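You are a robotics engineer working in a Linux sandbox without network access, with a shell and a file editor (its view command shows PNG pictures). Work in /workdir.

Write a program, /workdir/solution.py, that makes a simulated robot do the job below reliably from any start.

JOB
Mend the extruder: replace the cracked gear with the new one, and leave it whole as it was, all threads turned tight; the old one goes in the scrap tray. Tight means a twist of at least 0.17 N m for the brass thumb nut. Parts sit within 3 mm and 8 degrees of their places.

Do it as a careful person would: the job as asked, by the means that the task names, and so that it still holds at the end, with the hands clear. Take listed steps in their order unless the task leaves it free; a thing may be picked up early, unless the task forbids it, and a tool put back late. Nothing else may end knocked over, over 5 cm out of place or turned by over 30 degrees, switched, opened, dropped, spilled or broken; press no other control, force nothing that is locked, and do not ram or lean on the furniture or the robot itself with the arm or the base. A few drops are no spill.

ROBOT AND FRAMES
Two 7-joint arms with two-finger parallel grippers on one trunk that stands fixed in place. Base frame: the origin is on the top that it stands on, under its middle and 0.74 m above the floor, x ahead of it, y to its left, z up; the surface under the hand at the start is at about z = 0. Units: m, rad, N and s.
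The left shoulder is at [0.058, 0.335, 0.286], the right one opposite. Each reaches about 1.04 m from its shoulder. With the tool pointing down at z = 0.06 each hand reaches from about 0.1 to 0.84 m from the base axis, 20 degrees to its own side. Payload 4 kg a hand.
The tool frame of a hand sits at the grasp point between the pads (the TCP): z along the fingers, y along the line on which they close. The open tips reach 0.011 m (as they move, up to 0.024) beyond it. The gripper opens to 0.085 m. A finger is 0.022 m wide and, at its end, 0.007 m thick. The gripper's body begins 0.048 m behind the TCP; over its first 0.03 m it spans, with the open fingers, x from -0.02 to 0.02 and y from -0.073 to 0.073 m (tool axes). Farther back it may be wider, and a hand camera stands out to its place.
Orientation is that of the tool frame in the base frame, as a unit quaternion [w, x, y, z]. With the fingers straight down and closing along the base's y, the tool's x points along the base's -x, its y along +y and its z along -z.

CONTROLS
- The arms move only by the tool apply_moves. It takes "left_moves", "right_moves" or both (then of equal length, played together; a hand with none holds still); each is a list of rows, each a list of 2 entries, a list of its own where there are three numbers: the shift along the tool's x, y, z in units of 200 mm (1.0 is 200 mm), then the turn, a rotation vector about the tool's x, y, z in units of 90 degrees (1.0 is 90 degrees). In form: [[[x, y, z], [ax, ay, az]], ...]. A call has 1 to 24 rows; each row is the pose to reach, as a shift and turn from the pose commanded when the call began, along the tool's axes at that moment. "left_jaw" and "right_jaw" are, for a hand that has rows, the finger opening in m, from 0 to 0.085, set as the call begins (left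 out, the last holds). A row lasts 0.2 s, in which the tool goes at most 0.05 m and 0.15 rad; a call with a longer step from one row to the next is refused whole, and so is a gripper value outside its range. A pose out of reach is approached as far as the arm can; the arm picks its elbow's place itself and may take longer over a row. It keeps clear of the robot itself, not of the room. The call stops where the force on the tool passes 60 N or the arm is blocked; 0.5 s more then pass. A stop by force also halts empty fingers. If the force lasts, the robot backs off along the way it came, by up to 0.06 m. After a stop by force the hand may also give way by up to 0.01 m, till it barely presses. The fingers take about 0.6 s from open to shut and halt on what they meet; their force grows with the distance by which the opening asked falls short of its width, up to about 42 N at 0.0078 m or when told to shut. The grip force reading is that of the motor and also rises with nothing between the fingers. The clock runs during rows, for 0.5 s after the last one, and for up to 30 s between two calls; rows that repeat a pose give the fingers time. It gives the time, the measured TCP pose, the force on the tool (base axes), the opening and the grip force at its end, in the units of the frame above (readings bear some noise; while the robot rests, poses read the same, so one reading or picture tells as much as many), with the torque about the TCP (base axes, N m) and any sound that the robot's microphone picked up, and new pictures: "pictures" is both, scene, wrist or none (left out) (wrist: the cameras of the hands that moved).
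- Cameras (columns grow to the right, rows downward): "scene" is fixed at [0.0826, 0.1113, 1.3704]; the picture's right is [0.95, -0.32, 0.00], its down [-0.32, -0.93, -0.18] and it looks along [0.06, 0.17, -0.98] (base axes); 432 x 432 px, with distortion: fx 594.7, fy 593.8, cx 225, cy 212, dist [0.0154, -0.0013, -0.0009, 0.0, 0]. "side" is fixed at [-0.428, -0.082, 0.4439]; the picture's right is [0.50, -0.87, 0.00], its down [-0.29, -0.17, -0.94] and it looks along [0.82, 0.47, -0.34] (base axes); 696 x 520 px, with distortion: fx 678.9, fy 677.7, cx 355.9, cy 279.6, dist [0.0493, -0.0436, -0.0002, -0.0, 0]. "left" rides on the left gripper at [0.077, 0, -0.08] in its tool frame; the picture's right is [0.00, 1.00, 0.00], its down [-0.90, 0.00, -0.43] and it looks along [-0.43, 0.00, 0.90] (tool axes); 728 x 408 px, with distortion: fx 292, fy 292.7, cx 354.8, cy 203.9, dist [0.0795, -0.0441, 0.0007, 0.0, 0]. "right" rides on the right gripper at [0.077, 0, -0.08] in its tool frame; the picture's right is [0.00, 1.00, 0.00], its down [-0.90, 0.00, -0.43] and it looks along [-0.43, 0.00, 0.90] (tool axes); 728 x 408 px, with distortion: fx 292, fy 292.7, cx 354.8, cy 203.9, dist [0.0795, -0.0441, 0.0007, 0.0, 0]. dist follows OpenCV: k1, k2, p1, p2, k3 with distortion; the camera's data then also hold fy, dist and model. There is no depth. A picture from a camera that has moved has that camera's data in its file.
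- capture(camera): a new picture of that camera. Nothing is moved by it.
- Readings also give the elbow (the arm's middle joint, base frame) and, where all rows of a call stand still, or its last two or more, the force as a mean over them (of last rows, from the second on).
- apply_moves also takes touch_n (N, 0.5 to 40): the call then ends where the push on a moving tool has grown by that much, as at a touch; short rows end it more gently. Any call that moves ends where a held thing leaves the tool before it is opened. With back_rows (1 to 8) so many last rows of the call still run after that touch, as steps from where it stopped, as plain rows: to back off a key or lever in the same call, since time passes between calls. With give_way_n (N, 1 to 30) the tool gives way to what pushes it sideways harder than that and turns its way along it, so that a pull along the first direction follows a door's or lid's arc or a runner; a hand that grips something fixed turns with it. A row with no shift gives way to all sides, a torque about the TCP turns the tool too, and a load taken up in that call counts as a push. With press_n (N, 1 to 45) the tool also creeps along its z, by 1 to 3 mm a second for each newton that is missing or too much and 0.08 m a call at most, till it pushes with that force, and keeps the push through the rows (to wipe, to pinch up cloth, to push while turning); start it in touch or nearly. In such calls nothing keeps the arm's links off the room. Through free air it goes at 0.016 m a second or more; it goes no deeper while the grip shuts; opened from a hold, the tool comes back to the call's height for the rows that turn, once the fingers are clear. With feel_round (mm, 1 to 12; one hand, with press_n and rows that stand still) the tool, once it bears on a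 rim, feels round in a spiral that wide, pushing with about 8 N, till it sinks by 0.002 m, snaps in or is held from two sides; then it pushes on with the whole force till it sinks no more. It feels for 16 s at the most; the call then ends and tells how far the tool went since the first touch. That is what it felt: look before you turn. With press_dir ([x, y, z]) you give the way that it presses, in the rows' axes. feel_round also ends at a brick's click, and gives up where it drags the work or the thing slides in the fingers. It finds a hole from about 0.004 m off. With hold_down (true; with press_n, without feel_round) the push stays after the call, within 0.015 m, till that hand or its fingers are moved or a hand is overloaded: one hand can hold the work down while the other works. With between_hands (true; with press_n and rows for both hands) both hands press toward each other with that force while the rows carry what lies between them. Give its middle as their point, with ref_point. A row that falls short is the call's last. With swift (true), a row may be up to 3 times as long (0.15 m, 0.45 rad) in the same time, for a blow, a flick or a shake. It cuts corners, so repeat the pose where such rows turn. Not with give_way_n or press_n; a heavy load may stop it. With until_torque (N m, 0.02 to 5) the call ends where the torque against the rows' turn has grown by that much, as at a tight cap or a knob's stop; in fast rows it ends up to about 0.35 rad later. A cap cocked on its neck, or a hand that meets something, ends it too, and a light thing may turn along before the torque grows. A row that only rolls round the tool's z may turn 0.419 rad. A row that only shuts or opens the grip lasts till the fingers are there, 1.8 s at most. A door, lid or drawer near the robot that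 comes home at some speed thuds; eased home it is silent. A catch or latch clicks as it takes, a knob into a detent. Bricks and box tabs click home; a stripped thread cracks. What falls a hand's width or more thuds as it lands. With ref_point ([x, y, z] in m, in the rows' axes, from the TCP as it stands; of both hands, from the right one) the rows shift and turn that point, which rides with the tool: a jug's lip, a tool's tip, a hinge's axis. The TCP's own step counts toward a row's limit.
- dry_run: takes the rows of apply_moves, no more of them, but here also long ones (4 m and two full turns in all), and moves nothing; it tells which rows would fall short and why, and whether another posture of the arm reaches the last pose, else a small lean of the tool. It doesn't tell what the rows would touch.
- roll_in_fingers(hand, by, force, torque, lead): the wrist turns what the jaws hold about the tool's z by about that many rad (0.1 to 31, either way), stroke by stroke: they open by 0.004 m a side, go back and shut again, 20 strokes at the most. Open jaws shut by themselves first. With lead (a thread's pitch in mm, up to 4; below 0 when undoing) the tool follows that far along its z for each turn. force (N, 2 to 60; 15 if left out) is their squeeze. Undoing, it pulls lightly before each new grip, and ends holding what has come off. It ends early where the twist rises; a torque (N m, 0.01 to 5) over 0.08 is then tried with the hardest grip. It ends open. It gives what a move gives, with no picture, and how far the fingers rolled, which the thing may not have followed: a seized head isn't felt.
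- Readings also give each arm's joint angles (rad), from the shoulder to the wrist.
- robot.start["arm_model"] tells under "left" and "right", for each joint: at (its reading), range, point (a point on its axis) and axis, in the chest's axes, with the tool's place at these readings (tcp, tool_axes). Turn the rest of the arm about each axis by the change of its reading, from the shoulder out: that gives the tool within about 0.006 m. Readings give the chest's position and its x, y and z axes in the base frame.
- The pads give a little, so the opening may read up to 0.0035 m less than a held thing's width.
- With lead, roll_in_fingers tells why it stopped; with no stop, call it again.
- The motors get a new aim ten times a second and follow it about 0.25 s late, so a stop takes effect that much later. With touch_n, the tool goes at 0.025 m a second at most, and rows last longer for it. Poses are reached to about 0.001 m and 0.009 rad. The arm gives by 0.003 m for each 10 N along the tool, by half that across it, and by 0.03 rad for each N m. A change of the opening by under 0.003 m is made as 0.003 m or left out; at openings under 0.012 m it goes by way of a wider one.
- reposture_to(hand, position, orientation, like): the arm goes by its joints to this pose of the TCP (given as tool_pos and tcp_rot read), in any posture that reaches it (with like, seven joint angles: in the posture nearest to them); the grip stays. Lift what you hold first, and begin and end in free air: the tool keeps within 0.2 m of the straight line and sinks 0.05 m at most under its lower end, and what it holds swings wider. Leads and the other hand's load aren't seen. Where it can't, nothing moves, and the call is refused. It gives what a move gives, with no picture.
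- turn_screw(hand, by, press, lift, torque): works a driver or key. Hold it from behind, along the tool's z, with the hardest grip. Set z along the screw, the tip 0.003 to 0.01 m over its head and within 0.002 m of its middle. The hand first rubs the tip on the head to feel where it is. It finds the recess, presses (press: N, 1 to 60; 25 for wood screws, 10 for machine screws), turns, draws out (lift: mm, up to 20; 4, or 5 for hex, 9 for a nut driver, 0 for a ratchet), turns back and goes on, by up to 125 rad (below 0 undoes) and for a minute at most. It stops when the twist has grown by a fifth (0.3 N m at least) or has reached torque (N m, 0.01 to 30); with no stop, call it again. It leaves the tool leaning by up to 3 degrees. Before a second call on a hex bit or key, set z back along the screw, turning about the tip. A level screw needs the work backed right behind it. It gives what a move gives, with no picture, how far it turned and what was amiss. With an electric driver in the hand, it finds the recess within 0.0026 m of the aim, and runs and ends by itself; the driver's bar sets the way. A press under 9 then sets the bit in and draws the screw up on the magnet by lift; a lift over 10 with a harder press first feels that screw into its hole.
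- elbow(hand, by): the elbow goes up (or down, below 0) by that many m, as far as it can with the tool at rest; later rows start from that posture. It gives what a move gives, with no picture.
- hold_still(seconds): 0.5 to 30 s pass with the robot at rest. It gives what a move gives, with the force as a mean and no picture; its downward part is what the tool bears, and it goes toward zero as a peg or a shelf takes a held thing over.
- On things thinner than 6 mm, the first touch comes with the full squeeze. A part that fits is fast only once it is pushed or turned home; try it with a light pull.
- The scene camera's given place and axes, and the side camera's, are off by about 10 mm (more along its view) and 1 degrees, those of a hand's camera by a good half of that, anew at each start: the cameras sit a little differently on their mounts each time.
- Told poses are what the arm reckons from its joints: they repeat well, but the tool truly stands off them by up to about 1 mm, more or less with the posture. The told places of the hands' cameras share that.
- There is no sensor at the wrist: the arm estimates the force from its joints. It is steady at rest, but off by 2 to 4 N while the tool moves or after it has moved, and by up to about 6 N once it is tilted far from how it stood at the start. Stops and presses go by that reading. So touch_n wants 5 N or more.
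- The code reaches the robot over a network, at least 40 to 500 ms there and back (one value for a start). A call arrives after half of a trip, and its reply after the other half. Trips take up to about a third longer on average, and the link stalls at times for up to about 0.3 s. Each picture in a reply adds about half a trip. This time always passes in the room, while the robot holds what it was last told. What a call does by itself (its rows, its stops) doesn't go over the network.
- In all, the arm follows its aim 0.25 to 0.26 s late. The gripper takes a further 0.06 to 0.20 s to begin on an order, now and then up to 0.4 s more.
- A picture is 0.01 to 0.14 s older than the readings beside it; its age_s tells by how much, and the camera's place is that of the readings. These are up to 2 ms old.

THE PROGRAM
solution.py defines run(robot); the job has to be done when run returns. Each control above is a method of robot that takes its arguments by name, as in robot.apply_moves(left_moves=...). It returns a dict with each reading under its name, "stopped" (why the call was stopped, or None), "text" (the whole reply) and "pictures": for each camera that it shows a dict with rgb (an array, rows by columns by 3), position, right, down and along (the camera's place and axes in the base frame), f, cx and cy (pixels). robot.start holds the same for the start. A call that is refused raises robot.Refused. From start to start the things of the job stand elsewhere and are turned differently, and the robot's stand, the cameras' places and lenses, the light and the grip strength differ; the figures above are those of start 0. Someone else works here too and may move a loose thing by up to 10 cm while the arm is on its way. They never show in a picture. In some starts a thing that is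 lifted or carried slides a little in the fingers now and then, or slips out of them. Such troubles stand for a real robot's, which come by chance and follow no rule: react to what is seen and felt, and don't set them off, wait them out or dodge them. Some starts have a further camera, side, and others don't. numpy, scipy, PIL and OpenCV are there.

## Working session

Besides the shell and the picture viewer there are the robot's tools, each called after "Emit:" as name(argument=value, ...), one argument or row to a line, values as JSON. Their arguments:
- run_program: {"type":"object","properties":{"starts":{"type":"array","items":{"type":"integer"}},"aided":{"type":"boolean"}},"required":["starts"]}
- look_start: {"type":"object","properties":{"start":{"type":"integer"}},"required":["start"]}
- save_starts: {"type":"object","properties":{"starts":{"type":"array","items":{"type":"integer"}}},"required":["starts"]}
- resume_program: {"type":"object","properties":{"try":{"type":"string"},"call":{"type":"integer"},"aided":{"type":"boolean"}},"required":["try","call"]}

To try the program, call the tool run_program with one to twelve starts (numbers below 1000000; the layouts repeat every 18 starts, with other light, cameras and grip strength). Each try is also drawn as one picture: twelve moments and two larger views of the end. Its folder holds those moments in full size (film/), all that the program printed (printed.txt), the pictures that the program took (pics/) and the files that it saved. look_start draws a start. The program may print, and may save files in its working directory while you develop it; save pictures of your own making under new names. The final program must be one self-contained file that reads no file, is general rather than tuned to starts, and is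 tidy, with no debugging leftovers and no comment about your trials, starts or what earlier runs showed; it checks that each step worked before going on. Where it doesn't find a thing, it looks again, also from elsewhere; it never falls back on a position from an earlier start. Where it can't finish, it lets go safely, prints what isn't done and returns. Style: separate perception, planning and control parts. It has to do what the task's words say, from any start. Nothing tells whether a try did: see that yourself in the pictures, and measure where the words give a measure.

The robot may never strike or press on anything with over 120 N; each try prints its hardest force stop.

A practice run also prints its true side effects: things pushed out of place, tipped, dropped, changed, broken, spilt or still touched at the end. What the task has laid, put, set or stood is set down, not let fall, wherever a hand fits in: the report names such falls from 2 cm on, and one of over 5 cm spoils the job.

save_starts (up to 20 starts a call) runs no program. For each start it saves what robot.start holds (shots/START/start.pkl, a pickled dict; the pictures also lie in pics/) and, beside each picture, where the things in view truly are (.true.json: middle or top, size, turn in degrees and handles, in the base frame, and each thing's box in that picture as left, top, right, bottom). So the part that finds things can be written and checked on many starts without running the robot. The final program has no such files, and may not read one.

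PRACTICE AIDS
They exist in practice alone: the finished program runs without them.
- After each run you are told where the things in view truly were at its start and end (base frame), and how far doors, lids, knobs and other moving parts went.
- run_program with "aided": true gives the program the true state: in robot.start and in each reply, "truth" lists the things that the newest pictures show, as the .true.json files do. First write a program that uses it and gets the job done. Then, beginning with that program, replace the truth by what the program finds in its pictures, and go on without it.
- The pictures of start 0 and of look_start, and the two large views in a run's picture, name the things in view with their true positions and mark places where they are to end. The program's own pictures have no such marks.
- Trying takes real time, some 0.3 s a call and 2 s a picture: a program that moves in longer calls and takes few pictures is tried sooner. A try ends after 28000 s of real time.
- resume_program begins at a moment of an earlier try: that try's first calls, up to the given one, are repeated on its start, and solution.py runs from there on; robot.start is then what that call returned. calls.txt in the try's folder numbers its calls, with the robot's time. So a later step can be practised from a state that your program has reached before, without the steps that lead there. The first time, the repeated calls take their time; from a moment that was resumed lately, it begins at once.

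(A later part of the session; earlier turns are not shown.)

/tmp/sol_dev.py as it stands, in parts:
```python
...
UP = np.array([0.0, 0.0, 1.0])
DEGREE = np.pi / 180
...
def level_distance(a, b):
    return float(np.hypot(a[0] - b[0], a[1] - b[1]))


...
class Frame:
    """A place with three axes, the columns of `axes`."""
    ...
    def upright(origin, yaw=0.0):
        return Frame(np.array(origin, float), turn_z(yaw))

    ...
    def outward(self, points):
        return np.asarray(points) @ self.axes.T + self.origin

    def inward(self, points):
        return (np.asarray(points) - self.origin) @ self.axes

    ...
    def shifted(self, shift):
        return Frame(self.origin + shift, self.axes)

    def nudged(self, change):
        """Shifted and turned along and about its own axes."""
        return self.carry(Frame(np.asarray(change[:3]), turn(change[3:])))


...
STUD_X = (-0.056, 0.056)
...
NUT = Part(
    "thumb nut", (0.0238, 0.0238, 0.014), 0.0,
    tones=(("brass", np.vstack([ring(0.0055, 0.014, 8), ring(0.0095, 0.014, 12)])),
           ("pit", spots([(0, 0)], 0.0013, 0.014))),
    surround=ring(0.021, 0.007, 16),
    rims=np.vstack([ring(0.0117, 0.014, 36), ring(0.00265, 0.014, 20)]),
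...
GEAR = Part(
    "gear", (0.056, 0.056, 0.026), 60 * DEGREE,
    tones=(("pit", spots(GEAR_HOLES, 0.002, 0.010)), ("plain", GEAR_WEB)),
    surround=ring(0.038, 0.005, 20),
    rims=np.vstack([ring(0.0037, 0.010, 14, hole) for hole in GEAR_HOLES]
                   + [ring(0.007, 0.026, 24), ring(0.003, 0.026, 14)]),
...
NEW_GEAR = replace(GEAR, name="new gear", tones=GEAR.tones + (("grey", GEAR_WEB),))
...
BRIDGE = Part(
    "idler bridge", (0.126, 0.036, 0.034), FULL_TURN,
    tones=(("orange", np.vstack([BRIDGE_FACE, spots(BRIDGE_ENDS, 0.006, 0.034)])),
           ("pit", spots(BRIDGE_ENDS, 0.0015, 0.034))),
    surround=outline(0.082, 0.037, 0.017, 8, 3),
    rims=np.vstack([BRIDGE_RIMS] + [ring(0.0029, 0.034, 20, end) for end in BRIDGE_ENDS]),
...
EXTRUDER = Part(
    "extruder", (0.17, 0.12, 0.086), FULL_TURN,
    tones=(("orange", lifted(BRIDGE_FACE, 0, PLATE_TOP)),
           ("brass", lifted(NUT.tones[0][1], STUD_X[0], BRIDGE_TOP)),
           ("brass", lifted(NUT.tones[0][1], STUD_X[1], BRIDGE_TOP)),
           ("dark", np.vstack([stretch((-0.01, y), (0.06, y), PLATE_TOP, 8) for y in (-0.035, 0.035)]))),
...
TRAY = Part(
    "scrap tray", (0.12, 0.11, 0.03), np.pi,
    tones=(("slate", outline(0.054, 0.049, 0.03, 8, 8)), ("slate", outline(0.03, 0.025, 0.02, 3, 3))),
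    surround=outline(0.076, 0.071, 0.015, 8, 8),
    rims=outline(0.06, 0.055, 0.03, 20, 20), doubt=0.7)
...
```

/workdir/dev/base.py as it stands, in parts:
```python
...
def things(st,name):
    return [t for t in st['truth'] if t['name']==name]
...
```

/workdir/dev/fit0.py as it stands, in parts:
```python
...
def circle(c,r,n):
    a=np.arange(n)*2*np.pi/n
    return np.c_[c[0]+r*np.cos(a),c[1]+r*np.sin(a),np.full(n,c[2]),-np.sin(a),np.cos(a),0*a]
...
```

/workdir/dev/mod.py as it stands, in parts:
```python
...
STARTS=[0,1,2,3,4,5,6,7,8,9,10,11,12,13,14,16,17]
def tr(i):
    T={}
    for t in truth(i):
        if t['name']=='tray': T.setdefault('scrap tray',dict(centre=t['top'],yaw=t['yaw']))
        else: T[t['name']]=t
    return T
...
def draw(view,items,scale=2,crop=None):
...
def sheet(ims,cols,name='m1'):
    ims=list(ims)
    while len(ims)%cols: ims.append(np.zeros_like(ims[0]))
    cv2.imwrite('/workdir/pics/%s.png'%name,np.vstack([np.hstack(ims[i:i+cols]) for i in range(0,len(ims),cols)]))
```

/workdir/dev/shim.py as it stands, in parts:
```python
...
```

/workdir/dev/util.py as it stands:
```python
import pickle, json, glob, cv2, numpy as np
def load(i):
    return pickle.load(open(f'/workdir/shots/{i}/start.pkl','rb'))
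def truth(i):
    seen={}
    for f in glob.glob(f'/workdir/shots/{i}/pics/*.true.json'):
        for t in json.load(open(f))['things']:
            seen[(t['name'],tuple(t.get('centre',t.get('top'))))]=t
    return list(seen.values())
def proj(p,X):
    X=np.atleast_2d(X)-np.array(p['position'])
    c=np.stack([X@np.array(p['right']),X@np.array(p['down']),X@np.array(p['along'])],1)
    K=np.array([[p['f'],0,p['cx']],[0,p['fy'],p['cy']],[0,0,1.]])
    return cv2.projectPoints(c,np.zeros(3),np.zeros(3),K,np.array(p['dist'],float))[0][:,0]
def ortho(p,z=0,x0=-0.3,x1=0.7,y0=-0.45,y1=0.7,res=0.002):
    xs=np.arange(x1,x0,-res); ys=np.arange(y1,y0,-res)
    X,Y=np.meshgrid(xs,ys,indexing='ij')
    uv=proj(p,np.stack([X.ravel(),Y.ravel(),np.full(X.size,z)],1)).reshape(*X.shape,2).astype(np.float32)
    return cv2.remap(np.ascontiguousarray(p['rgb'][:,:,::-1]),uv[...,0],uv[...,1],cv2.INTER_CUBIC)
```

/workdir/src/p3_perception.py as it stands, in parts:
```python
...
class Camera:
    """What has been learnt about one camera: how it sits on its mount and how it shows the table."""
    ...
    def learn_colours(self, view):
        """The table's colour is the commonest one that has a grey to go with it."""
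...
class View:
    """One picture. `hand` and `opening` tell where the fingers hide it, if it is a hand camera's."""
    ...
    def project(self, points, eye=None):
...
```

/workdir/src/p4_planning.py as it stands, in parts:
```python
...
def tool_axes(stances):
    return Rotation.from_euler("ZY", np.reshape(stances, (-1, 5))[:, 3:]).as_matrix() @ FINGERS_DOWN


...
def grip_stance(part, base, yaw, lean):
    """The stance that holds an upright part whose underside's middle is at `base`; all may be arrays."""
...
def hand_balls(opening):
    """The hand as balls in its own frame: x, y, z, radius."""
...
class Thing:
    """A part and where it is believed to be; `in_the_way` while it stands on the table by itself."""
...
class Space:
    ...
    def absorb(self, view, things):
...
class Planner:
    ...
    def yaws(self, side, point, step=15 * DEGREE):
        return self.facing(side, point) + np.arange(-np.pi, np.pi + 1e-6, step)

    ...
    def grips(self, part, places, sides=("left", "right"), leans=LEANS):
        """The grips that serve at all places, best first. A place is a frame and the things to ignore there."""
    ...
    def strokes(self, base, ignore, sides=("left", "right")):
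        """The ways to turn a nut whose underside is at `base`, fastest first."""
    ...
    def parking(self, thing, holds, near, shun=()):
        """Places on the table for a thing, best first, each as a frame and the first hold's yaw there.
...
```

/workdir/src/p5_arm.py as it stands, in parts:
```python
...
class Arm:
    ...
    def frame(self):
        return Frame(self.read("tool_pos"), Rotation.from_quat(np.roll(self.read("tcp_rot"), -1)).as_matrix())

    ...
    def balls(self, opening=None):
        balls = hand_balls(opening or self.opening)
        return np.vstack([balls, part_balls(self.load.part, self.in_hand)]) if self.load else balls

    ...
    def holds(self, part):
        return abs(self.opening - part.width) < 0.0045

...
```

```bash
        order = np.argsort(costs + 0.1 * np.abs(stances[:, 3] - arm.stance[3])) if len(costs) else []
        self.travel_to_any(arm, stances[order[:3]] if len(costs) else [])
        return arm.look()

    def nearest_arm(self, point):
        """The arm that can best hover over a point."""
        def cost(arm):
            costs = self.planner.vantages(arm.side, point, 0.15, hand_balls(WIDE_OPEN), leans=LEANS)[1]
            return (costs[0] if len(costs) else BARRED) - arm.camera.calibrated
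        for arm in self.arms.values():
            self.planner.limbs[arm.side] = []
        return min(self.arms.values(), key=cost)

    def hunt(self, thing):
        """Looks for a thing that is not where it was: from above the bench, then with a hand, farther and farther off."""
        part, last = thing.part, thing.frame.origin * [1, 1, 0]
        for round_ in range(2):
            if round_:
                for arm in self.arms.values():
                    self.retire(arm)
            frame = self.spot_from_above(self.overview(), part, thing) if part is not NUT else None
            if frame is not None:
                thing.frame = frame
                return
            for place in last + (np.array([(0.0, 0, 0)]) if not round_ else ring(0.2, 0, 6)[:, :3]):
                try:
                    view = self.look_at(self.nearest_arm(place), place, 0.2)
                except Blocked:
                    continue
                found = locate(view, part, place, 0.22, avoid=self.elsewhere(part, thing))
                if found:
                    thing.frame = Frame.upright(found.frame.origin * [1, 1, 0], found.frame.yaw)
                    return
        raise Trouble(f"the {part.name} is nowhere to be seen")

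    def calibrate_on(self, arm, thing):
        """Views a thing from several sides, to learn where it is and how the hand's camera sits."""
        top = thing.frame.origin + thing.part.size[2] * UP
        views, sightings = [], []
        for height, share in ((0.13, 0.0), (0.06, 0.0), (0.06, 0.35), (0.09, 0.65), (0.06, 1.0)):
            stances, costs = self.ready(arm).vantages(arm.side, top, height, arm.balls(), leans=LEANS)
            if not len(costs):
                continue
            fair = costs < costs[0] + 1
            low, high = stances[fair, 3].min(), stances[fair, 3].max()
            middle, half = (low + high) / 2, min(high - low, 190 * DEGREE) / 2
            if not views:
                sense = 1 if arm.stance[3] > middle else -1
            order = np.argsort(costs + np.abs(stances[:, 3] - middle - sense * half * (1 - 2 * share)))
            try:
                self.travel_to_any(arm, stances[order[:3]])
            except Blocked:
                continue
            view = arm.look()
            sighting = self.spot(view, thing, (0.035,))
            if sighting:
                views.append(view)
                sightings.append(sighting)
        frame = calibrate(views, thing.part, sightings, 0.0) if len(views) >= 3 else None
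        if frame is not None:
            thing.frame = frame
        return views if frame is not None else []

    # ---- moving ----

    def ready(self, arm):
        """Gets the other arm out of this one's way, and returns the planner, up to date."""
        for other in self.arms.values():
            if other is not arm:
                self.retire(other)
        self.planner.limbs = {side: each.limbs() for side, each in self.arms.items()}
        return self.planner

    def retire(self, arm):
        if np.linalg.norm(arm.stance[:3] - arm.rest[:3]) > 0.01:
            self.planner.limbs = {side: each.limbs() for side, each in self.arms.items()}
            rest = arm.rest.copy()
            rest[3] += np.clip(arm.stance[3] - rest[3], -np.pi, 0)
            self.take_route(arm, rest)

    def take_route(self, arm, end, jaw=None, then=()):
        balls = arm.balls(max(jaw or 0, arm.opening))
        for route in self.planner.routes(arm.side, arm.stance, end, balls)[:8]:
            if arm.can_go([*route, *then]):
                arm.go(route, jaw)
                return
        raise Blocked(f"the {arm.side} hand has no way there")

    def travel(self, arm, end, jaw=None, then=()):
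        """Takes a hand to a stance, if it can go on from there through the stances in `then`."""
        self.ready(arm)
        self.take_route(arm, end, jaw, then)

    def travel_to_any(self, arm, ends):
        for end in ends:
            try:
                return self.travel(arm, end)
            except Blocked:
                continue
        raise Blocked(f"the {arm.side} hand has no way there")

    # ---- taking and putting ----

    def grips(self, part, places, **choices):
        self.planner.limbs = {side: [] for side in self.arms}
        grips = self.planner.grips(part, places, **choices)
        return sorted(grips, key=lambda grip: grip.cost + (not self.arms[grip.side].camera.calibrated))

    def hover(self, thing, grips):
        """Brings a hand over a thing with the first of the grips that it can reach."""
        for grip in grips[:4]:
            arm = self.arms[grip.side]
            low = grip_stance(thing.part, thing.frame.origin, grip.yaws[0], grip.lean)
            try:
                self.travel(arm, raised(low, HOVER), thing.part.width + FINGER_ROOM, then=[low])
            except Blocked:
                continue
            return arm, grip
        raise Blocked(f"no hand reaches the {thing.part.name}")

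    def grasp(self, arm, thing, grip):
        """Comes down on a thing and shuts the fingers; returns whether they hold it."""
        part = thing.part
        yaw = grip.yaws[0]
        if part.period == FULL_TURN:
            yaw += wrap(thing.frame.yaw - yaw, np.pi)
        low = grip_stance(part, thing.frame.origin, yaw, grip.lean)
        arm.go([raised(low, part.size[2] - part.tip_height + 0.015)])
        if arm.descend(low) < 0.002:
            arm.set_jaw(SHUT)
            if arm.holds(part):
                self.note_hold(arm, thing)
                return True
            arm.set_jaw(part.width + FINGER_ROOM)
        arm.go([raised(arm.stance, HOVER)])
        return False

    @staticmethod
    def note_hold(arm, thing):
        """Measures how a part that has just been gripped lies in the hand."""
        hand = arm.frame
        centred = thing.frame.shifted(-hand.inward(thing.frame.origin)[1] * hand.axes[:, 1])
        found = fit(arm.look(), thing.part, centred, spans=(4, 3, 2, 2))
        arm.load, arm.in_hand = thing, hand.relate(found.frame if found.score > 0.35 else centred)
        thing.in_the_way = False

    def fetch(self, thing, choose):
        """Lifts a loose thing off the table with the best of the grips that `choose` gives for where it lies."""
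        for _ in range(8):
            grips = choose()
            if not grips:
                return None, None
            arm, grip = self.hover(thing, grips)
            found = self.spot(arm.look(), thing)
            if found is None:
                self.hunt(thing)
                continue
            before, thing.frame = thing.frame, Frame.upright(found.frame.origin * [1, 1, 0], found.frame.yaw)
            turned = thing.part.period == FULL_TURN and abs(wrap(thing.frame.yaw - before.yaw)) > 8 * DEGREE
            if not arm.camera.calibrated:
                self.calibrate_on(arm, thing)
            elif level_distance(before.origin, thing.frame.origin) < 0.012 and not turned and self.grasp(arm, thing, grip):
                arm.go([raised(arm.stance, HOVER)])
                return arm, grip
        raise Trouble(f"the {thing.part.name} could not be picked up")

    def release(self, arm, rise=HOVER):
        thing, arm.load = arm.load, None
        frame = arm.frame.carry(arm.in_hand)
        thing.frame = Frame.upright(frame.origin, frame.yaw)
        arm.set_jaw(thing.part.width + FINGER_ROOM, strained=True)
        if rise:
            arm.go([raised(arm.stance, rise)])

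    def set_down(self, arm, base, yaw):
        """Lowers the held part till it stands at `base`, and lets go; returns False if it finds no footing there."""
        thing, low = arm.load, placing_stance(arm.in_hand, base, yaw)
        self.travel(arm, raised(low, HOVER), then=[low])
        arm.go([raised(low, 0.036)])
        if not 0.002 < arm.descend(raised(low, -0.007)) < 0.016:
            arm.go([raised(low, HOVER)])
            return False
        self.release(arm)
        thing.frame = Frame.upright([*thing.frame.origin[:2], base[2]], thing.frame.yaw)
        thing.in_the_way = True
        return True

    def park(self, arm, next_holds=(), near=None):
        """Sets the held part down on a bare place of the table that also suits the holds that come next."""
        thing, tried = arm.load, []
        near = self.extruder.frame.origin if near is None else near
        for _ in range(5):
            lean = placing_stance(arm.in_hand, np.zeros(3), 0.0)[4]
            self.planner.limbs = {side: [] for side in self.arms}
            places = self.planner.parking(thing, [(arm.side, lean, yaw_lead(arm.in_hand)), *next_holds], near, tried)
            if not places:
                break
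            frame, yaw = places[0]
            tried.append(frame.origin)
            try:
                if self.set_down(arm, frame.origin, yaw):
                    return
            except Blocked:
                continue
        raise Trouble(f"there is no place to put the {thing.part.name} down")

    def fetch_for(self, thing, place, spare_lean, **choices):
        """Lifts a loose thing with a grip that serves at `place` too.

        If none does, or only one that leans over `spare_lean` more than needed there, it moves the thing nearer first."""
        ideals = self.grips(thing.part, [place], **choices)
        if not ideals:
            raise Trouble(f"no hand reaches the place for the {thing.part.name}")
        ideal = ideals[0]

        def suited():
            return [grip for grip in self.grips(thing.part, [(thing.frame, [thing]), place], **choices)
                    if abs(grip.lean) <= abs(ideal.lean) + spare_lean and grip.cost < ideal.cost + 6]

        for _ in range(3):
            arm, grip = self.fetch(thing, suited)
            if arm:
                return arm, grip
            arm, _ = self.fetch(thing, lambda: self.grips(thing.part, [(thing.frame, [thing])]))
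            if not arm:
                break
            self.park(arm, [(ideal.side, ideal.lean, ideal.yaws[0] - place[0].yaw)], place[0].origin)
        raise Trouble(f"no hand can bring the {thing.part.name} to its place")


# =============================================================================
# Control: the repair
# =============================================================================

TIGHT = 0.24
"""The twist, in N m, from which a nut counts as tight, with some to spare."""
LIGHT_GRIP = NUT.width - 0.002
PULL = 0.003


class Repair(Workbench):
    def __init__(self, robot):
        super().__init__(robot)
        self.tray = self.new_gear = self.old_gear = self.bridge = None
        self.nuts, self.strokes, self.thread_lengths = [], {}, {}

    def steps(self):
        return [("finding the parts", self.survey),
                ("taking the first nut off", lambda: self.take_nut_off(0)),
                ("taking the second nut off", lambda: self.take_nut_off(1)),
                ("taking the bridge off", self.take_bridge_off),
                ("scrapping the cracked gear", self.scrap_old_gear),
                ("fitting the new gear", self.fit_new_gear),
                ("fitting the bridge", self.fit_bridge),
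                ("tightening the second nut", lambda: self.put_nut_on(1)),
                ("tightening the first nut", lambda: self.put_nut_on(0))]

    def seat(self, x, z):
        return self.extruder.frame.nudged([x, 0, z, 0, 0, 0])

    # ---- finding the parts ----

    def survey(self):
        for arm in self.arms.values():
            arm.go([arm.rest])
        self.extruder = self.discover(EXTRUDER)
        for arm in self.arms.values():
            away = arm.shoulder - self.extruder.frame.origin
            if np.hypot(*away[:2]) < 0.35:
                arm.rest[:2] = (arm.shoulder + 0.48 * heading(np.clip(bearing(away), -np.pi / 2, np.pi / 2)))[:2]
        arm = self.nearest_arm(self.extruder.frame.origin)
        self.remap()
        for _ in range(3):
            self.ready(arm)
            self.overview()
            found = self.spot(self.look_at(arm, self.extruder.frame.origin, ABOVE_ALL), self.extruder, (0.1,))
            if found is None:
                self.hunt(self.extruder)
                continue
            self.extruder.frame = Frame.upright(found.frame.origin * [1, 1, 0], found.frame.yaw)
            self.overview()
            self.align_overhead()
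            views = self.calibrate_on(arm, self.extruder)
            if views:
                break
        else:
            raise Trouble("the extruder could not be measured")
        self.align_overhead()
        self.new_gear = self.discover(NEW_GEAR)
        self.tray = self.discover(TRAY)
        self.remap()
        for view in views:
            self.planner.space.absorb(view, self.standing())
        self.nuts = [self.add(NUT, self.seat(x, BRIDGE_TOP - 0.0005), False) for x in STUD_X]
        self.bridge = self.add(BRIDGE, self.seat(0, PLATE_TOP), False)
        self.old_gear = self.add(OLD_GEAR, self.seat(SHAFT_X, GEAR_SEAT), False)

    def discover(self, part):
        for view in self.overviews[::-1] or [self.overview()]:
            frame = self.spot_from_above(view, part)
            if frame is not None:
                return self.add(part, frame)
        thing = self.add(part, Frame.upright(BENCH_MIDDLE), False)
        self.hunt(thing)
        thing.in_the_way = True
        return thing

    def align_overhead(self):
        """Shifts the scene camera so that it shows the extruder where the hand's camera has found it."""
        origin = self.extruder.frame.origin
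        sightings = [search(view, EXTRUDER, origin, 0.06) for view in self.overviews]
        best = max(sightings, key=lambda sighting: sighting.score)
        if best.score > EXTRUDER.doubt:
            self.overhead.mount[:3] += self.overviews[0].told.axes.T @ (origin - best.frame.origin)
        self.remap()

    # ---- taking apart ----

    def stow(self, arm, thing, **hints):
        """Parks a part that has been taken off; one that falls on the way is looked for where it fell."""
        try:
            self.park(arm, **hints)
        except Dropped:
            self.recover(thing)

    def recover(self, thing):
        thing.frame = Frame.upright(thing.frame.origin * [1, 1, 0], thing.frame.yaw)
        self.hunt(thing)
        thing.in_the_way = True

    def lift_off(self, thing, clear_at, grips):
        """Takes a part from its seat in the extruder and lifts it till its underside is over `clear_at`."""
        for _ in range(4):
            arm, grip = self.hover(thing, grips)
            found = locate(arm.look(), thing.part, thing.frame.origin, 0.006, on_table=False)
            if found and thing.part.period < FULL_TURN:
                thing.frame = Frame.upright(thing.frame.origin, found.frame.yaw)
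            if not self.grasp(arm, thing, grip):
                continue
            top = raised(arm.stance, clear_at + 0.015 - thing.frame.origin[2])
            if arm.move(between(arm.stance, top, 0.005, 0.1), touch_n=15) is None and arm.is_at(top):
                return arm, grip
            self.release(arm)
        raise Trouble(f"the {thing.part.name} does not come off")

    def take_bridge_off(self):
        grips = self.grips(BRIDGE, [(self.bridge.frame, [self.extruder])])
        arm, _ = self.lift_off(self.bridge, STUD_TOP, grips)
        self.stow(arm, self.bridge)

    def scrap_old_gear(self):
        gear = self.old_gear
        seat = (gear.frame, [self.extruder])
        direct = self.grips(gear.part, [seat, self.tray_floor()])
        plain = self.grips(gear.part, [seat])
        if direct and direct[0].cost > plain[0].cost + 4:
            direct = []
        arm, _ = self.lift_off(gear, STUD_TOP, direct or plain)
        if not direct:
            ideal = self.grips(gear.part, [self.tray_floor()])[:1]
            self.stow(arm, gear, next_holds=[(grip.side, grip.lean, 0.0) for grip in ideal],
                      near=(self.extruder.frame.origin + self.tray.frame.origin) / 2)
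        for _ in range(5):
            try:
                if arm.load is None:
                    arm, _ = self.fetch_for(gear, self.tray_floor(), np.pi)
                if self.put_in_tray(arm):
                    return
            except Dropped:
                self.recover(gear)
        raise Trouble("the cracked gear is not in the tray")

    def tray_floor(self):
        return self.tray.frame.shifted(TRAY_FLOOR * UP), [self.tray]

    def see_tray(self, arm):
        """Measures the tray's place anew; returns the view."""
        for _ in range(3):
            view = self.look_at(arm, self.tray.frame.origin, 0.16, ahead=0.05)
            if arm.load:
                view.paint(view.clear, Thing(arm.load.part, arm.frame.carry(arm.in_hand)).corners(0.003), 0)
            found = search(view, TRAY, self.tray.frame.origin, SHOVE, avoid=self.elsewhere(TRAY, self.tray))
            if found.score < 0.5:
                self.hunt(self.tray)
                continue
            before, self.tray.frame = self.tray.frame, found.frame
            if level_distance(before.origin, found.frame.origin) < 0.04:
                return view
        raise Trouble("the scrap tray could not be measured")

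    def put_in_tray(self, arm):
        gear, lean = self.old_gear, arm.stance[4]
        try:
            self.see_tray(arm)
            floor, ignore = self.tray_floor()
            yaws = self.planner.yaws(arm.side, floor.origin)
            costs = self.planner.visit_cost(arm.side, gear.part, floor.origin, yaws, lean, ignore)
            if not self.set_down(arm, floor.origin, yaws[np.argmin(costs + 0.1 * np.abs(yaws - arm.stance[3]))]):
                return False
        except Blocked:
            self.park(arm, near=self.tray.frame.origin)
            return False
        view = self.see_tray(arm)
        found = search(view, GEAR, gear.frame.origin, 0.03, on_table=False)
        inside = (np.abs(self.tray.frame.inward(found.frame.origin)[:2]) < 0.035).all()
        gear.in_the_way = not (found.score > GEAR.doubt and inside)
        return not gear.in_the_way

    # ---- putting together ----

    def check_hold(self, arm):
        """Measures anew how the held part lies in the hand; returns whether it can be put on like that."""
        found = locate_in_hand(arm.look(), arm.load.part, arm.in_hand)
        change = arm.in_hand.relate(found.frame)
        if found.score > 0.35:
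            arm.in_hand = found.frame
        return found.score > 0.35 and np.linalg.norm(change.origin) < 0.003 and change.tilt < 4 * DEGREE

    def put_on(self, thing, seat, mouth, sink, yaw=None, **choices):
        """Brings a loose part onto its pins, whose tops are at `mouth`; `sink` works it down if it stops short.

        Returns the arm, which still holds it."""
        depth = mouth - seat.origin[2]
        for attempt in range(6):
            try:
                arm, grip = self.fetch_for(thing, (seat, [self.extruder]), DEGREE, **choices)

                def seated():
                    aim = grip.yaws[1] if yaw is None else yaw
                    if thing.part.period == FULL_TURN:
                        aim += wrap(seat.yaw + yaw_lead(arm.in_hand) - aim)
                    return placing_stance(arm.in_hand, seat.origin, aim)

                clear = max(depth + 0.012, EXTRUDER.size[2] + 0.015 - seat.origin[2])
                self.travel(arm, raised(seated(), clear), then=[seated()])
                if self.check_hold(arm) or attempt > 2:
                    low = seated()
                    arm.go([raised(low, depth + 0.006)])
                    arm.descend(raised(low, -0.004))
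                    if sink(arm, lambda: arm.stance[2] - low[2]):
                        return arm
                    arm.go([raised(arm.stance, low[2] + clear - arm.stance[2])])
                self.park(arm)
            except Dropped:
                self.recover(thing)
        raise Trouble(f"the {thing.part.name} does not go on")

    @staticmethod
    def feel_down(arm, gap, enough=0.0018):
        for radius in (3, 5):
            if gap() > enough:
                arm.press([arm.stance] * 2, 8, feel_round=radius)
        return gap() <= enough

    def mesh(self, arm, gap):
        """Feels the gear onto its shaft, then turns it by a tooth at most, till it drops in beside the pinion."""
        if not self.feel_down(arm, gap, 0.012):
            return False
        start = arm.stance[3]
        sense = 1 if start < self.planner.facing(arm.side, arm.stance) else -1
        for step in range(7):
            if gap() < 0.0018:
                return True
            base = arm.frame.carry(arm.in_hand).origin
            turns = (1, 2, 3, 3, 3) if gap() > 0.007 else (0, 0, 0, 0, 0)
            arm.press([placing_stance(arm.in_hand, base, arm.stance[3] + sense * k * DEGREE) for k in turns], 5)
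        return gap() < 0.0018

    def fit_new_gear(self):
        self.release(self.put_on(self.new_gear, self.seat(SHAFT_X, GEAR_SEAT), SHAFT_TOP, self.mesh))

    def fit_bridge(self):
        self.release(self.put_on(self.bridge, self.seat(0, PLATE_TOP), STUD_TOP, self.feel_down))

    # ---- the nuts ----

    @staticmethod
    def arc(stroke, base, start, end, rise=0.0, step=None):
        """The stances that take the fingers round a nut from one yaw to another."""
        count = int(np.ceil(abs(end - start) / (step or (0.14 if abs(stroke.lean) > DEGREE else 0.4))))
        share = np.arange(1, count + 1) / count
        return list(grip_stance(NUT, base + rise * share[:, None] * UP, start + share * (end - start), stroke.lean))

    def find_stroke(self, base):
        """Brings a hand over a nut and finds out how far it can turn there."""
        self.planner.limbs = {side: [] for side in self.arms}
        sides = [side for side, arm in self.arms.items() if arm.camera.calibrated]
        for stroke in self.planner.strokes(base, [self.extruder], sides)[:6]:
            arm, middle = self.arms[stroke.side], (stroke.low + stroke.high) / 2
            low = grip_stance(NUT, base, middle, stroke.lean)
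            try:
                self.travel(arm, raised(low, 0.03), NUT.width + FINGER_ROOM, then=[low])
            except Blocked:
                continue
            ends = []
            for end in (stroke.low - 3 * DEGREE, stroke.high + 3 * DEGREE):
                stances = [low] + self.arc(stroke, base, middle, end, step=5 * DEGREE)
                short = self.link.first_shortfall(arm.side, rows_from(arm.frame, stances))
                ends.append(stances[-1 if short is None else max(short - 1, 0)][3])
            stroke.low, stroke.high = ends[0] + 3 * DEGREE, ends[1] - 3 * DEGREE
            if stroke.high - stroke.low > 30 * DEGREE:
                return arm, stroke
        raise Trouble("no hand has room to turn the nut")

    def wind(self, arm, stroke, base, start, end, jaw, pull=False, **options):
        """Grips the nut and turns it. Returns where its underside then is, and whether it followed a light pull."""
        rise = PITCH * (end - start) / FULL_TURN
        stances = [grip_stance(NUT, base, start, stroke.lean)] * 3 + self.arc(stroke, base, start, end, rise)
        if pull:
            stances += [raised(stances[-1], PULL)] * 2
        stopped = arm.move(stances, jaw, **options)
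        if stopped or not arm.is_at(stances[-1], 0.006):
            raise Blocked("the nut could not be turned")
        if not arm.holds(NUT):
            raise Trouble("the fingers have missed the nut")
        return base + rise * UP, pull and stances[-1][2] - arm.stance[2] < PULL / 2

    def unwind(self, arm, stroke, base, end):
        """Lets go of the nut and turns the open fingers round it."""
        here = grip_stance(NUT, base, arm.aim[3], stroke.lean)
        stances = [here] * 3 + self.arc(stroke, base, here[3], end + 1e-6)
        if arm.move(stances, NUT.width + FINGER_ROOM, strained=True) or not arm.is_at(stances[-1]):
            raise Blocked("the fingers could not go round the nut")

    def take_nut_off(self, index):
        nut = self.nuts[index]
        base = nut.frame.origin
        arm, stroke = self.find_stroke(base)
        self.strokes[index] = stroke
        if arm.descend(grip_stance(NUT, base, arm.aim[3], stroke.lean)) > 0.002:
            raise Trouble("the fingers do not get round the nut")
        turned, free = 0.0, False
        while not free:
            if turned > 12 * FULL_TURN:
                raise Trouble("the nut does not come off")
            self.unwind(arm, stroke, base, stroke.low)
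            turned += stroke.high - stroke.low
            base, free = self.wind(arm, stroke, base, stroke.low, stroke.high, SHUT, pull=turned > 3 * FULL_TURN)
            base[2] = min(base[2], NUT_LOOSE + 0.001)
        self.thread_lengths[index] = turned
        nut.frame = Frame.upright(base + PULL * UP)
        self.note_hold(arm, nut)
        arm.go([raised(arm.stance, 0.025)])
        self.stow(arm, nut)

    def put_nut_on(self, index):
        nut, stroke = self.nuts[index], self.strokes[index]
        seat = self.seat(STUD_X[index], NUT_LOOSE)
        arm = self.put_on(nut, seat, STUD_TOP, self.feel_down, (stroke.low + stroke.high) / 2,
                          sides=[stroke.side], leans=[stroke.lean])
        self.release(arm, rise=0)
        width = stroke.high - stroke.low
        base, turned, caught = seat.origin, 0.0, False
        for _ in range(int(5 * FULL_TURN / width) + 1):
            self.unwind(arm, stroke, base, stroke.high)
            turned += width
            base, free = self.wind(arm, stroke, base, stroke.high, stroke.low, LIGHT_GRIP, pull=turned > FULL_TURN)
            if free:
                base, turned = seat.origin, FULL_TURN / 2
            elif turned > FULL_TURN:
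                caught = True
                break
        if not caught:
            raise Trouble("the nut does not catch on its thread")
        while turned < self.thread_lengths[index] + 4 * FULL_TURN:
            self.unwind(arm, stroke, base, stroke.high)
            turned += width
            base, _ = self.wind(arm, stroke, base, stroke.high, stroke.low, LIGHT_GRIP)
            base[2] = max(base[2], BRIDGE_TOP - 0.0005)
            if turned > self.thread_lengths[index] - FULL_TURN and self.tighten(arm, stroke, base):
                arm.go([raised(arm.stance, HOVER)])
                return
        raise Trouble("the nut does not get tight")

    def held_twist(self, arm):
        """Opens the fingers and returns the twist that they had on the nut."""
        self.link.act("hold_still", seconds=0.5)
        before = arm.read("torque")[2]
        arm.set_jaw(NUT.width + FINGER_ROOM, strained=True)
        self.link.act("hold_still", seconds=0.5)
        return before - arm.read("torque")[2]

    def tighten(self, arm, stroke, base):
        """If the nut resists a light grip, turns it on slowly with the hardest one. Returns whether it is tight."""
        if self.held_twist(arm) < 0.07:
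            return False
        for _ in range(3):
            start = stroke.low + min(stroke.high - stroke.low, 35 * DEGREE)
            self.unwind(arm, stroke, base, start)
            arm.set_jaw(SHUT)
            arm.move(self.arc(stroke, base, start, stroke.low, step=2.5 * DEGREE), strained=True, until_torque=0.3)
            if self.held_twist(arm) >= TIGHT:
                return True
        return False

    # ---- ending ----

    def stand_down(self):
        """Sets down whatever is held, and takes the hands away."""
        for arm in self.arms.values():
            try:
                if arm.load:
                    self.park(arm)
                elif arm.stance[2] < 0.15:
                    arm.set_jaw(max(arm.opening, NUT.width + FINGER_ROOM))
                    arm.go([raised(arm.stance, HOVER)])
                self.retire(arm)
            except Trouble as trouble:
                print(f"The {arm.side} hand stays where it is: {trouble}.")


def run(robot):
    repair = Repair(robot)
    steps = repair.steps()
    for done, (name, step) in enumerate(steps):
        try:
            step()
        except Trouble as trouble:
            print(f"Stopped while {name}: {trouble}.")
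            print("Not done: " + ", ".join(name for name, _ in steps[done:]) + ".")
            break
        print(f"Done: {name}.")
    repair.stand_down()
E
cat > dev/shim.py <<'E'


# ---- dev shim ----
import pickle as _pickle, time as _time, sys as _sys, traceback as _tb
np.set_printoptions(precision=4, suppress=True, linewidth=200)
_S = dict(n=0, truth=[], pics=0, t0=_time.time())
def _log(*a): print(*a)
def _note_truth(r):
    if r.get('truth'): _S['truth'] = r['truth']
def _where():
    f = _sys._getframe(2); names = []
    while f and len(names) < 9:
        if f.f_code.co_name not in ('<lambda>', 'run', '_run', 'inner', '<module>', 'move', 'act'): names.append(f.f_code.co_name)
        if f.f_code.co_name == 'run': break
        f = f.f_back
    return '<'.join(names[:4])
class _Robot:
    def __init__(s, r): s._r = r; s.start = r.start; s.Refused = r.Refused; _note_truth(r.start)
    def __getattr__(s, name):
        fn = getattr(s._r, name)
        def call(**k):
            try: r = fn(**k)
            except s.Refused as e:
                _log('REFUSED', name, e, _where()); raise
            _S['n'] += 1; _note_truth(r)
            if name == 'capture':
                _S['pics'] += 1; _S['pic'] = r
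                _log('#%d capture %s %s' % (_S['n'], k['camera'], _where()))
            elif name == 'dry_run':
                if 'every row' not in r['text']: _log('#%d dry %s | %s' % (_S['n'], _where(), r['text'][:230].replace('\n', ' ')))
            else:
                h = 'left' if 'left_moves' in k else 'right'
                rows = k.get(h + '_moves', []); o = {a: b for a, b in k.items() if not a.endswith('_moves') and a != 'press_dir'}
                q = r[h + '_tcp_rot']; R = Rotation.from_quat(np.roll(q, -1)).as_matrix(); st = stance_of(Frame(np.array(r[h + '_tool_pos']), R), 0)
                snd = [l for l in r['text'].split('\n') if 'sound' in l or 'heard' in l or 'sank' in l]
                _log('#%d t%.1f %s %s n%d %s p%s y%.1f l%.1f o%.4f F%s T%s q7 %.2f %s %s' % (_S['n'], r['t'], h[0] if name == 'apply_moves' else name, _where(), len(rows), o or '', st[:3], st[3] / DEGREE, st[4] / DEGREE, r[h + '_opening'], r[h + '_force'], r[h + '_torque'], r[h + '_joint angles'][6], ('STOP ' + r['stopped']) if r['stopped'] else '', snd or ''))
            return r
        return call
_NAMES = {'thumb nut': 'brass thumb nut', 'new gear': 'gear', 'extruder': 'idler bridge'}
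def _err(part, frame):
    names = ['gear', 'cracked gear'] if part is GEAR else [_NAMES.get(part.name, part.name)]
    c = frame.outward([0, 0, part.size[2] / 2 if part is not EXTRUDER else 0.055])
    ts = [t for t in _S['truth'] if t['name'] in names and 'centre' in t]
    if not ts: return ''
    t = min(ts, key=lambda t: np.linalg.norm(c - t['centre']))
    return 'ERR %s yaw %.1f (true tilt %s)' % (((c - t['centre']) * 1000).round(1), wrap(frame.yaw - t['yaw'] * DEGREE, part.period or 1e-9) / DEGREE, t.get('tilt'))
_look = Arm.look
def _look2(self):
    v = _look(self)
    _pickle.dump(dict(picture=_S['pic']['pictures'][self.side], truth=_S['pic'].get('truth'), hand=(v.hand.origin, v.hand.axes), opening=self.opening, mount=self.camera.mount.copy(), wood=self.camera.wood, calibrated=self.camera.calibrated,
                      in_hand=(self.in_hand.origin, self.in_hand.axes) if self.load else None, load=self.load.part.name if self.load else None), open('v%03d.pkl' % _S['n'], 'wb'))
    return v
Arm.look = _look2
_search, _locate, _lih, _calibrate, _fit = search, locate, locate_in_hand, calibrate, fit
def search(view, part, centre, reach, *a, **k):
    r = _search(view, part, centre, reach, *a, **k); _log('   search', part.name, 'reach', reach, 'score %.2f' % r.score, r.frame.origin, _err(part, r.frame) if view.hand is None or part is TRAY else ''); return r
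def locate(view, part, *a, **k):
    r = _locate(view, part, *a, **k); _log('   locate', part.name, *(('%.2f' % r.score, r.frame.origin, _err(part, r.frame)) if r else ('NONE',))); return r
def locate_in_hand(view, part, in_hand):
    r = _lih(view, part, in_hand); ch = in_hand.relate(r.frame)
    _log('   in hand', part.name, '%.2f' % r.score, 'change', (ch.origin * 1000).round(1), 'tilt %.1f' % (ch.tilt / DEGREE), _err(part, view.hand.carry(r.frame))); return r
def calibrate(views, part, sightings, level):
    r = _calibrate(views, part, sightings, level); _log('   calibrate', len(views), (views[0].camera.mount * 1000).round(1), *((r.origin, r.yaw / DEGREE, _err(part, r)) if r else ('NONE',))); return r
def fit(view, part, frame, *a, **k):
    r = _fit(view, part, frame, *a, **k)
    if _sys._getframe(1).f_code.co_name == 'note_hold': _log('   hold', part.name, '%.2f' % r.score, 'moved', ((r.frame.origin - frame.origin) * 1000).round(1), 'in hand', (view.hand.inward(r.frame.origin) * 1000).round(1), _err(part, r.frame))
    return r
_ht = Repair.held_twist
def _ht2(self, arm):
    r = _ht(self, arm); _log('   twist %.2f' % r); return r
Repair.held_twist = _ht2
_fs = Repair.find_stroke
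def _fs2(self, base):
    arm, s = _fs(self, base); _log('   stroke lean %.0f from %.0f to %.0f' % (s.lean / DEGREE, s.low / DEGREE, s.high / DEGREE)); return arm, s
Repair.find_stroke = _fs2
_ti = Trouble.__init__
def _ti2(self, *a):
    Exception.__init__(self, *a); _log('   TROUBLE', type(self).__name__, *a)
Trouble.__init__ = _ti2
_run = run
def run(robot):
    try: _run(_Robot(robot))
    finally: _log('real %.0f s, cpu %.0f s, calls %d, pictures %d' % (_time.time() - _S['t0'], _time.process_time(), _S['n'], _S['pics']))
E
cat > build.sh <<'E'
#!/bin/bash
# build.sh [dev]
cd /workdir; cat src/p*.py > solution.py
[ "$1" = dev ] && cat dev/shim.py >> solution.py
[ -n "$2" ] && cat "$2" >> solution.py
python -c "import ast;ast.parse(open('/workdir/solution.py').read())" && wc -l solution.py
E
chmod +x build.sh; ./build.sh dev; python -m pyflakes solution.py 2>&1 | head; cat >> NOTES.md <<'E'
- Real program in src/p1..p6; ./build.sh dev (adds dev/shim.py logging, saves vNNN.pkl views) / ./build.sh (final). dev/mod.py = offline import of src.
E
```

```text
1767 solution.py
python3.13: No module named pyflakes
```

```bash
cd /workdir; wc -l src/* dev/shim.py; cd dev; cat > t6.py <<'E'
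from mod import *
np.set_printoptions(precision=3,suppress=True,linewidth=200)
def leaf_pts(T):
    c=np.array(T['leaflet']['centre']); F=Frame.upright([c[0],c[1],0],T['leaflet']['yaw']*DEGREE)
    e=F.inward([*T['idler bridge']['centre'][:2],0]); s=np.sign(e[1])
    return F.outward([(x,s*(0.0965-0.135*t),0.265*t) for x in np.linspace(-.21,.21,43) for t in np.linspace(0,1,30)])
def true_gap(L,stances,balls):
    st=np.reshape(stances,(-1,5)); pts=st[:,None,:3]+np.einsum('mij,nj->mni',tool_axes(st),balls[:,:3])
    from scipy.spatial import cKDTree
    return (cKDTree(L).query(pts)[0]-balls[:,3]).min()
ims=[]
for i in ([int(a) for a in sys.argv[1:]] or STARTS):
    t0=time.time(); s=load(i); T=tr(i); cam=Camera(); v=View(s['pictures']['scene'],cam); cam.learn_colours(v)
    P=Planner({'left':np.array([.06,.33,.286]),'right':np.array([.06,-.33,.286])})
    def fr(n): return Frame.upright([*T[n]['centre'][:2],0],T[n]['yaw']*DEGREE)
    ex=Thing(EXTRUDER,fr('idler bridge')); gear=Thing(NEW_GEAR,fr('gear')); tray=Thing(TRAY,fr('scrap tray')); P.things=[ex,gear,tray]
    r=search(v,EXTRUDER,ex.frame.origin,0.06); cam.mount[:3]+=v.told.axes.T@(ex.frame.origin-r.frame.origin)
    P.space.absorb(v,P.things); L=leaf_pts(T)
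    print('start',i)
    def show(g): return '%s lean %.0f yaws %s cost %.1f'%(g.side,g.lean/DEGREE,np.round(np.array(g.yaws)/DEGREE),g.cost)
    def seat(x,z): return ex.frame.nudged([x,0,z,0,0,0])
    def park(part,holds,near):
        th=Thing(part,ex.frame); pl=P.parking(th,holds,near)
        if not pl: print('   NO PARKING',part.name); return th
        th.frame=pl[0][0]; P.things.append(th)
        print('   park',part.name,th.frame.origin[:2],'d %.2f'%level_distance(th.frame.origin,near),'yaw %.0f'%(pl[0][1]/DEGREE),'leaf gap %.3f'%true_gap(L,grip_stance(part,th.frame.origin,pl[0][1],holds[0][1]),hand_balls(0.04))); return th
    for x in STUD_X:
        b=seat(x,.0715).origin; S=P.strokes(b,[ex],['right'])
        if not S: print('  NO STROKE'); continue
        k=S[0]; print('  nut',x,'lean %.0f %.0f..%.0f (%.0f) pace %.1f'%(k.lean/DEGREE,k.low/DEGREE,k.high/DEGREE,(k.high-k.low)/DEGREE,k.pace),'leaf gap %.3f'%true_gap(L,grip_stance(NUT,b,np.linspace(k.low,k.high,30),k.lean),hand_balls(0.035)))
        park(NUT,[('right',k.lean,0)],ex.frame.origin)
    G=P.grips(BRIDGE,[(seat(0,.038),[ex])]); print('  bridge',show(G[0])); park(BRIDGE,[('right',G[0].lean,G[0].yaws[0]-ex.frame.yaw)],ex.frame.origin)
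    sh=(seat(.008,.039),[ex]); tf=(tray.frame.shifted(.004*UP),[tray])
    G0=P.grips(GEAR,[sh]); G=P.grips(GEAR,[sh,tf]); G1=P.grips(GEAR,[tf]); print('  shaft',show(G0[0]),'| direct',show(G[0]) if G else None,'| tray',show(G1[0]))
    if not G or G[0].cost>G0[0].cost+4: park(GEAR,[('right',G0[0].lean,0),(G1[0].side,G1[0].lean,0)],(ex.frame.origin+tray.frame.origin)/2)
    G=P.grips(GEAR,[(gear.frame,[gear]),sh]); G1=P.grips(GEAR,[(gear.frame,[gear])]); print('  new',show(G[0]) if G else None,'| alone',show(G1[0]),'%.1fs'%(time.time()-t0))
    im=draw(v,[(t.part,t.frame) for t in P.things],1)
    d=P.space.depth[:,:,15]; c=P.space.cells[:,:,15][(d>0)&(d<0.012)]
    for u in v.project(c): cv2.circle(im,tuple(u.round().astype(int).tolist()),1,(0,0,255),-1)
    ims.append(cv2.resize(im,None,fx=.88,fy=.88))
sheet(ims,5)
E
timeout 560 python -u t6.py
```

```text
  128 src/p1_geometry.py
   89 src/p2_parts.py
  291 src/p3_perception.py
  328 src/p4_planning.py
  163 src/p5_arm.py
  685 src/p6_job.py
   83 dev/shim.py
 1767 total
start 0
  nut -0.056 lean 0 -99..45 (144) pace 2.0 leaf gap 0.214
   park thumb nut [0.175 0.092] d 0.13 yaw 180 leaf gap 0.098
  nut 0.056 lean 0 -52..144 (196) pace 1.7 leaf gap 0.232
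   park thumb nut [0.255 0.272] d 0.15 yaw 27 leaf gap 0.132
  bridge right lean 0 yaws [43.] cost 0.5
   park idler bridge [-0.045  0.152] d 0.17 yaw -30 leaf gap 0.279
  shaft right lean 0 yaws [-20.] cost 0.1 | direct left lean 30 yaws [ -68. -103.] cost 2.6 | tray left lean 0 yaws [17.] cost 0.0
  new right lean 10 yaws [-72. -50.] cost 0.9 | alone right lean 10 yaws [-72.] cost 0.9 1.0s
start 1
  nut -0.056 lean 0 -92..64 (156) pace 1.9 leaf gap 0.234
   park thumb nut [0.163 0.108] d 0.13 yaw -58 leaf gap 0.103
  nut 0.056 lean 5 57..157 (100) pace 4.7 leaf gap 0.250
   park thumb nut [0.203 0.168] d 0.16 yaw 29 leaf gap 0.105
  bridge right lean 0 yaws [51.] cost 0.1
   park idler bridge [0.303 0.248] d 0.28 yaw 75 leaf gap 0.075
  shaft right lean 0 yaws [93.] cost 0.1 | direct right lean -20 yaws [198.  92.] cost 2.3 | tray left lean 10 yaws [6.] cost 1.2
  new right lean 0 yaws [75. 78.] cost 0.1 | alone right lean 0 yaws [75.] cost 0.0 1.0sTraceback (most recent call last):
  File "/workdir/dev/t6.py", line 18, in <module>
    P.space.absorb(v,P.things); L=leaf_pts(T)
                                  ~~~~~~~~^^^
  File "/workdir/dev/t6.py", line 4, in leaf_pts
    c=np.array(T['leaflet']['centre']); F=Frame.upright([c[0],c[1],0],T['leaflet']['yaw']*DEGREE)
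               ~^^^^^^^^^^^
KeyError: 'leaflet'
```

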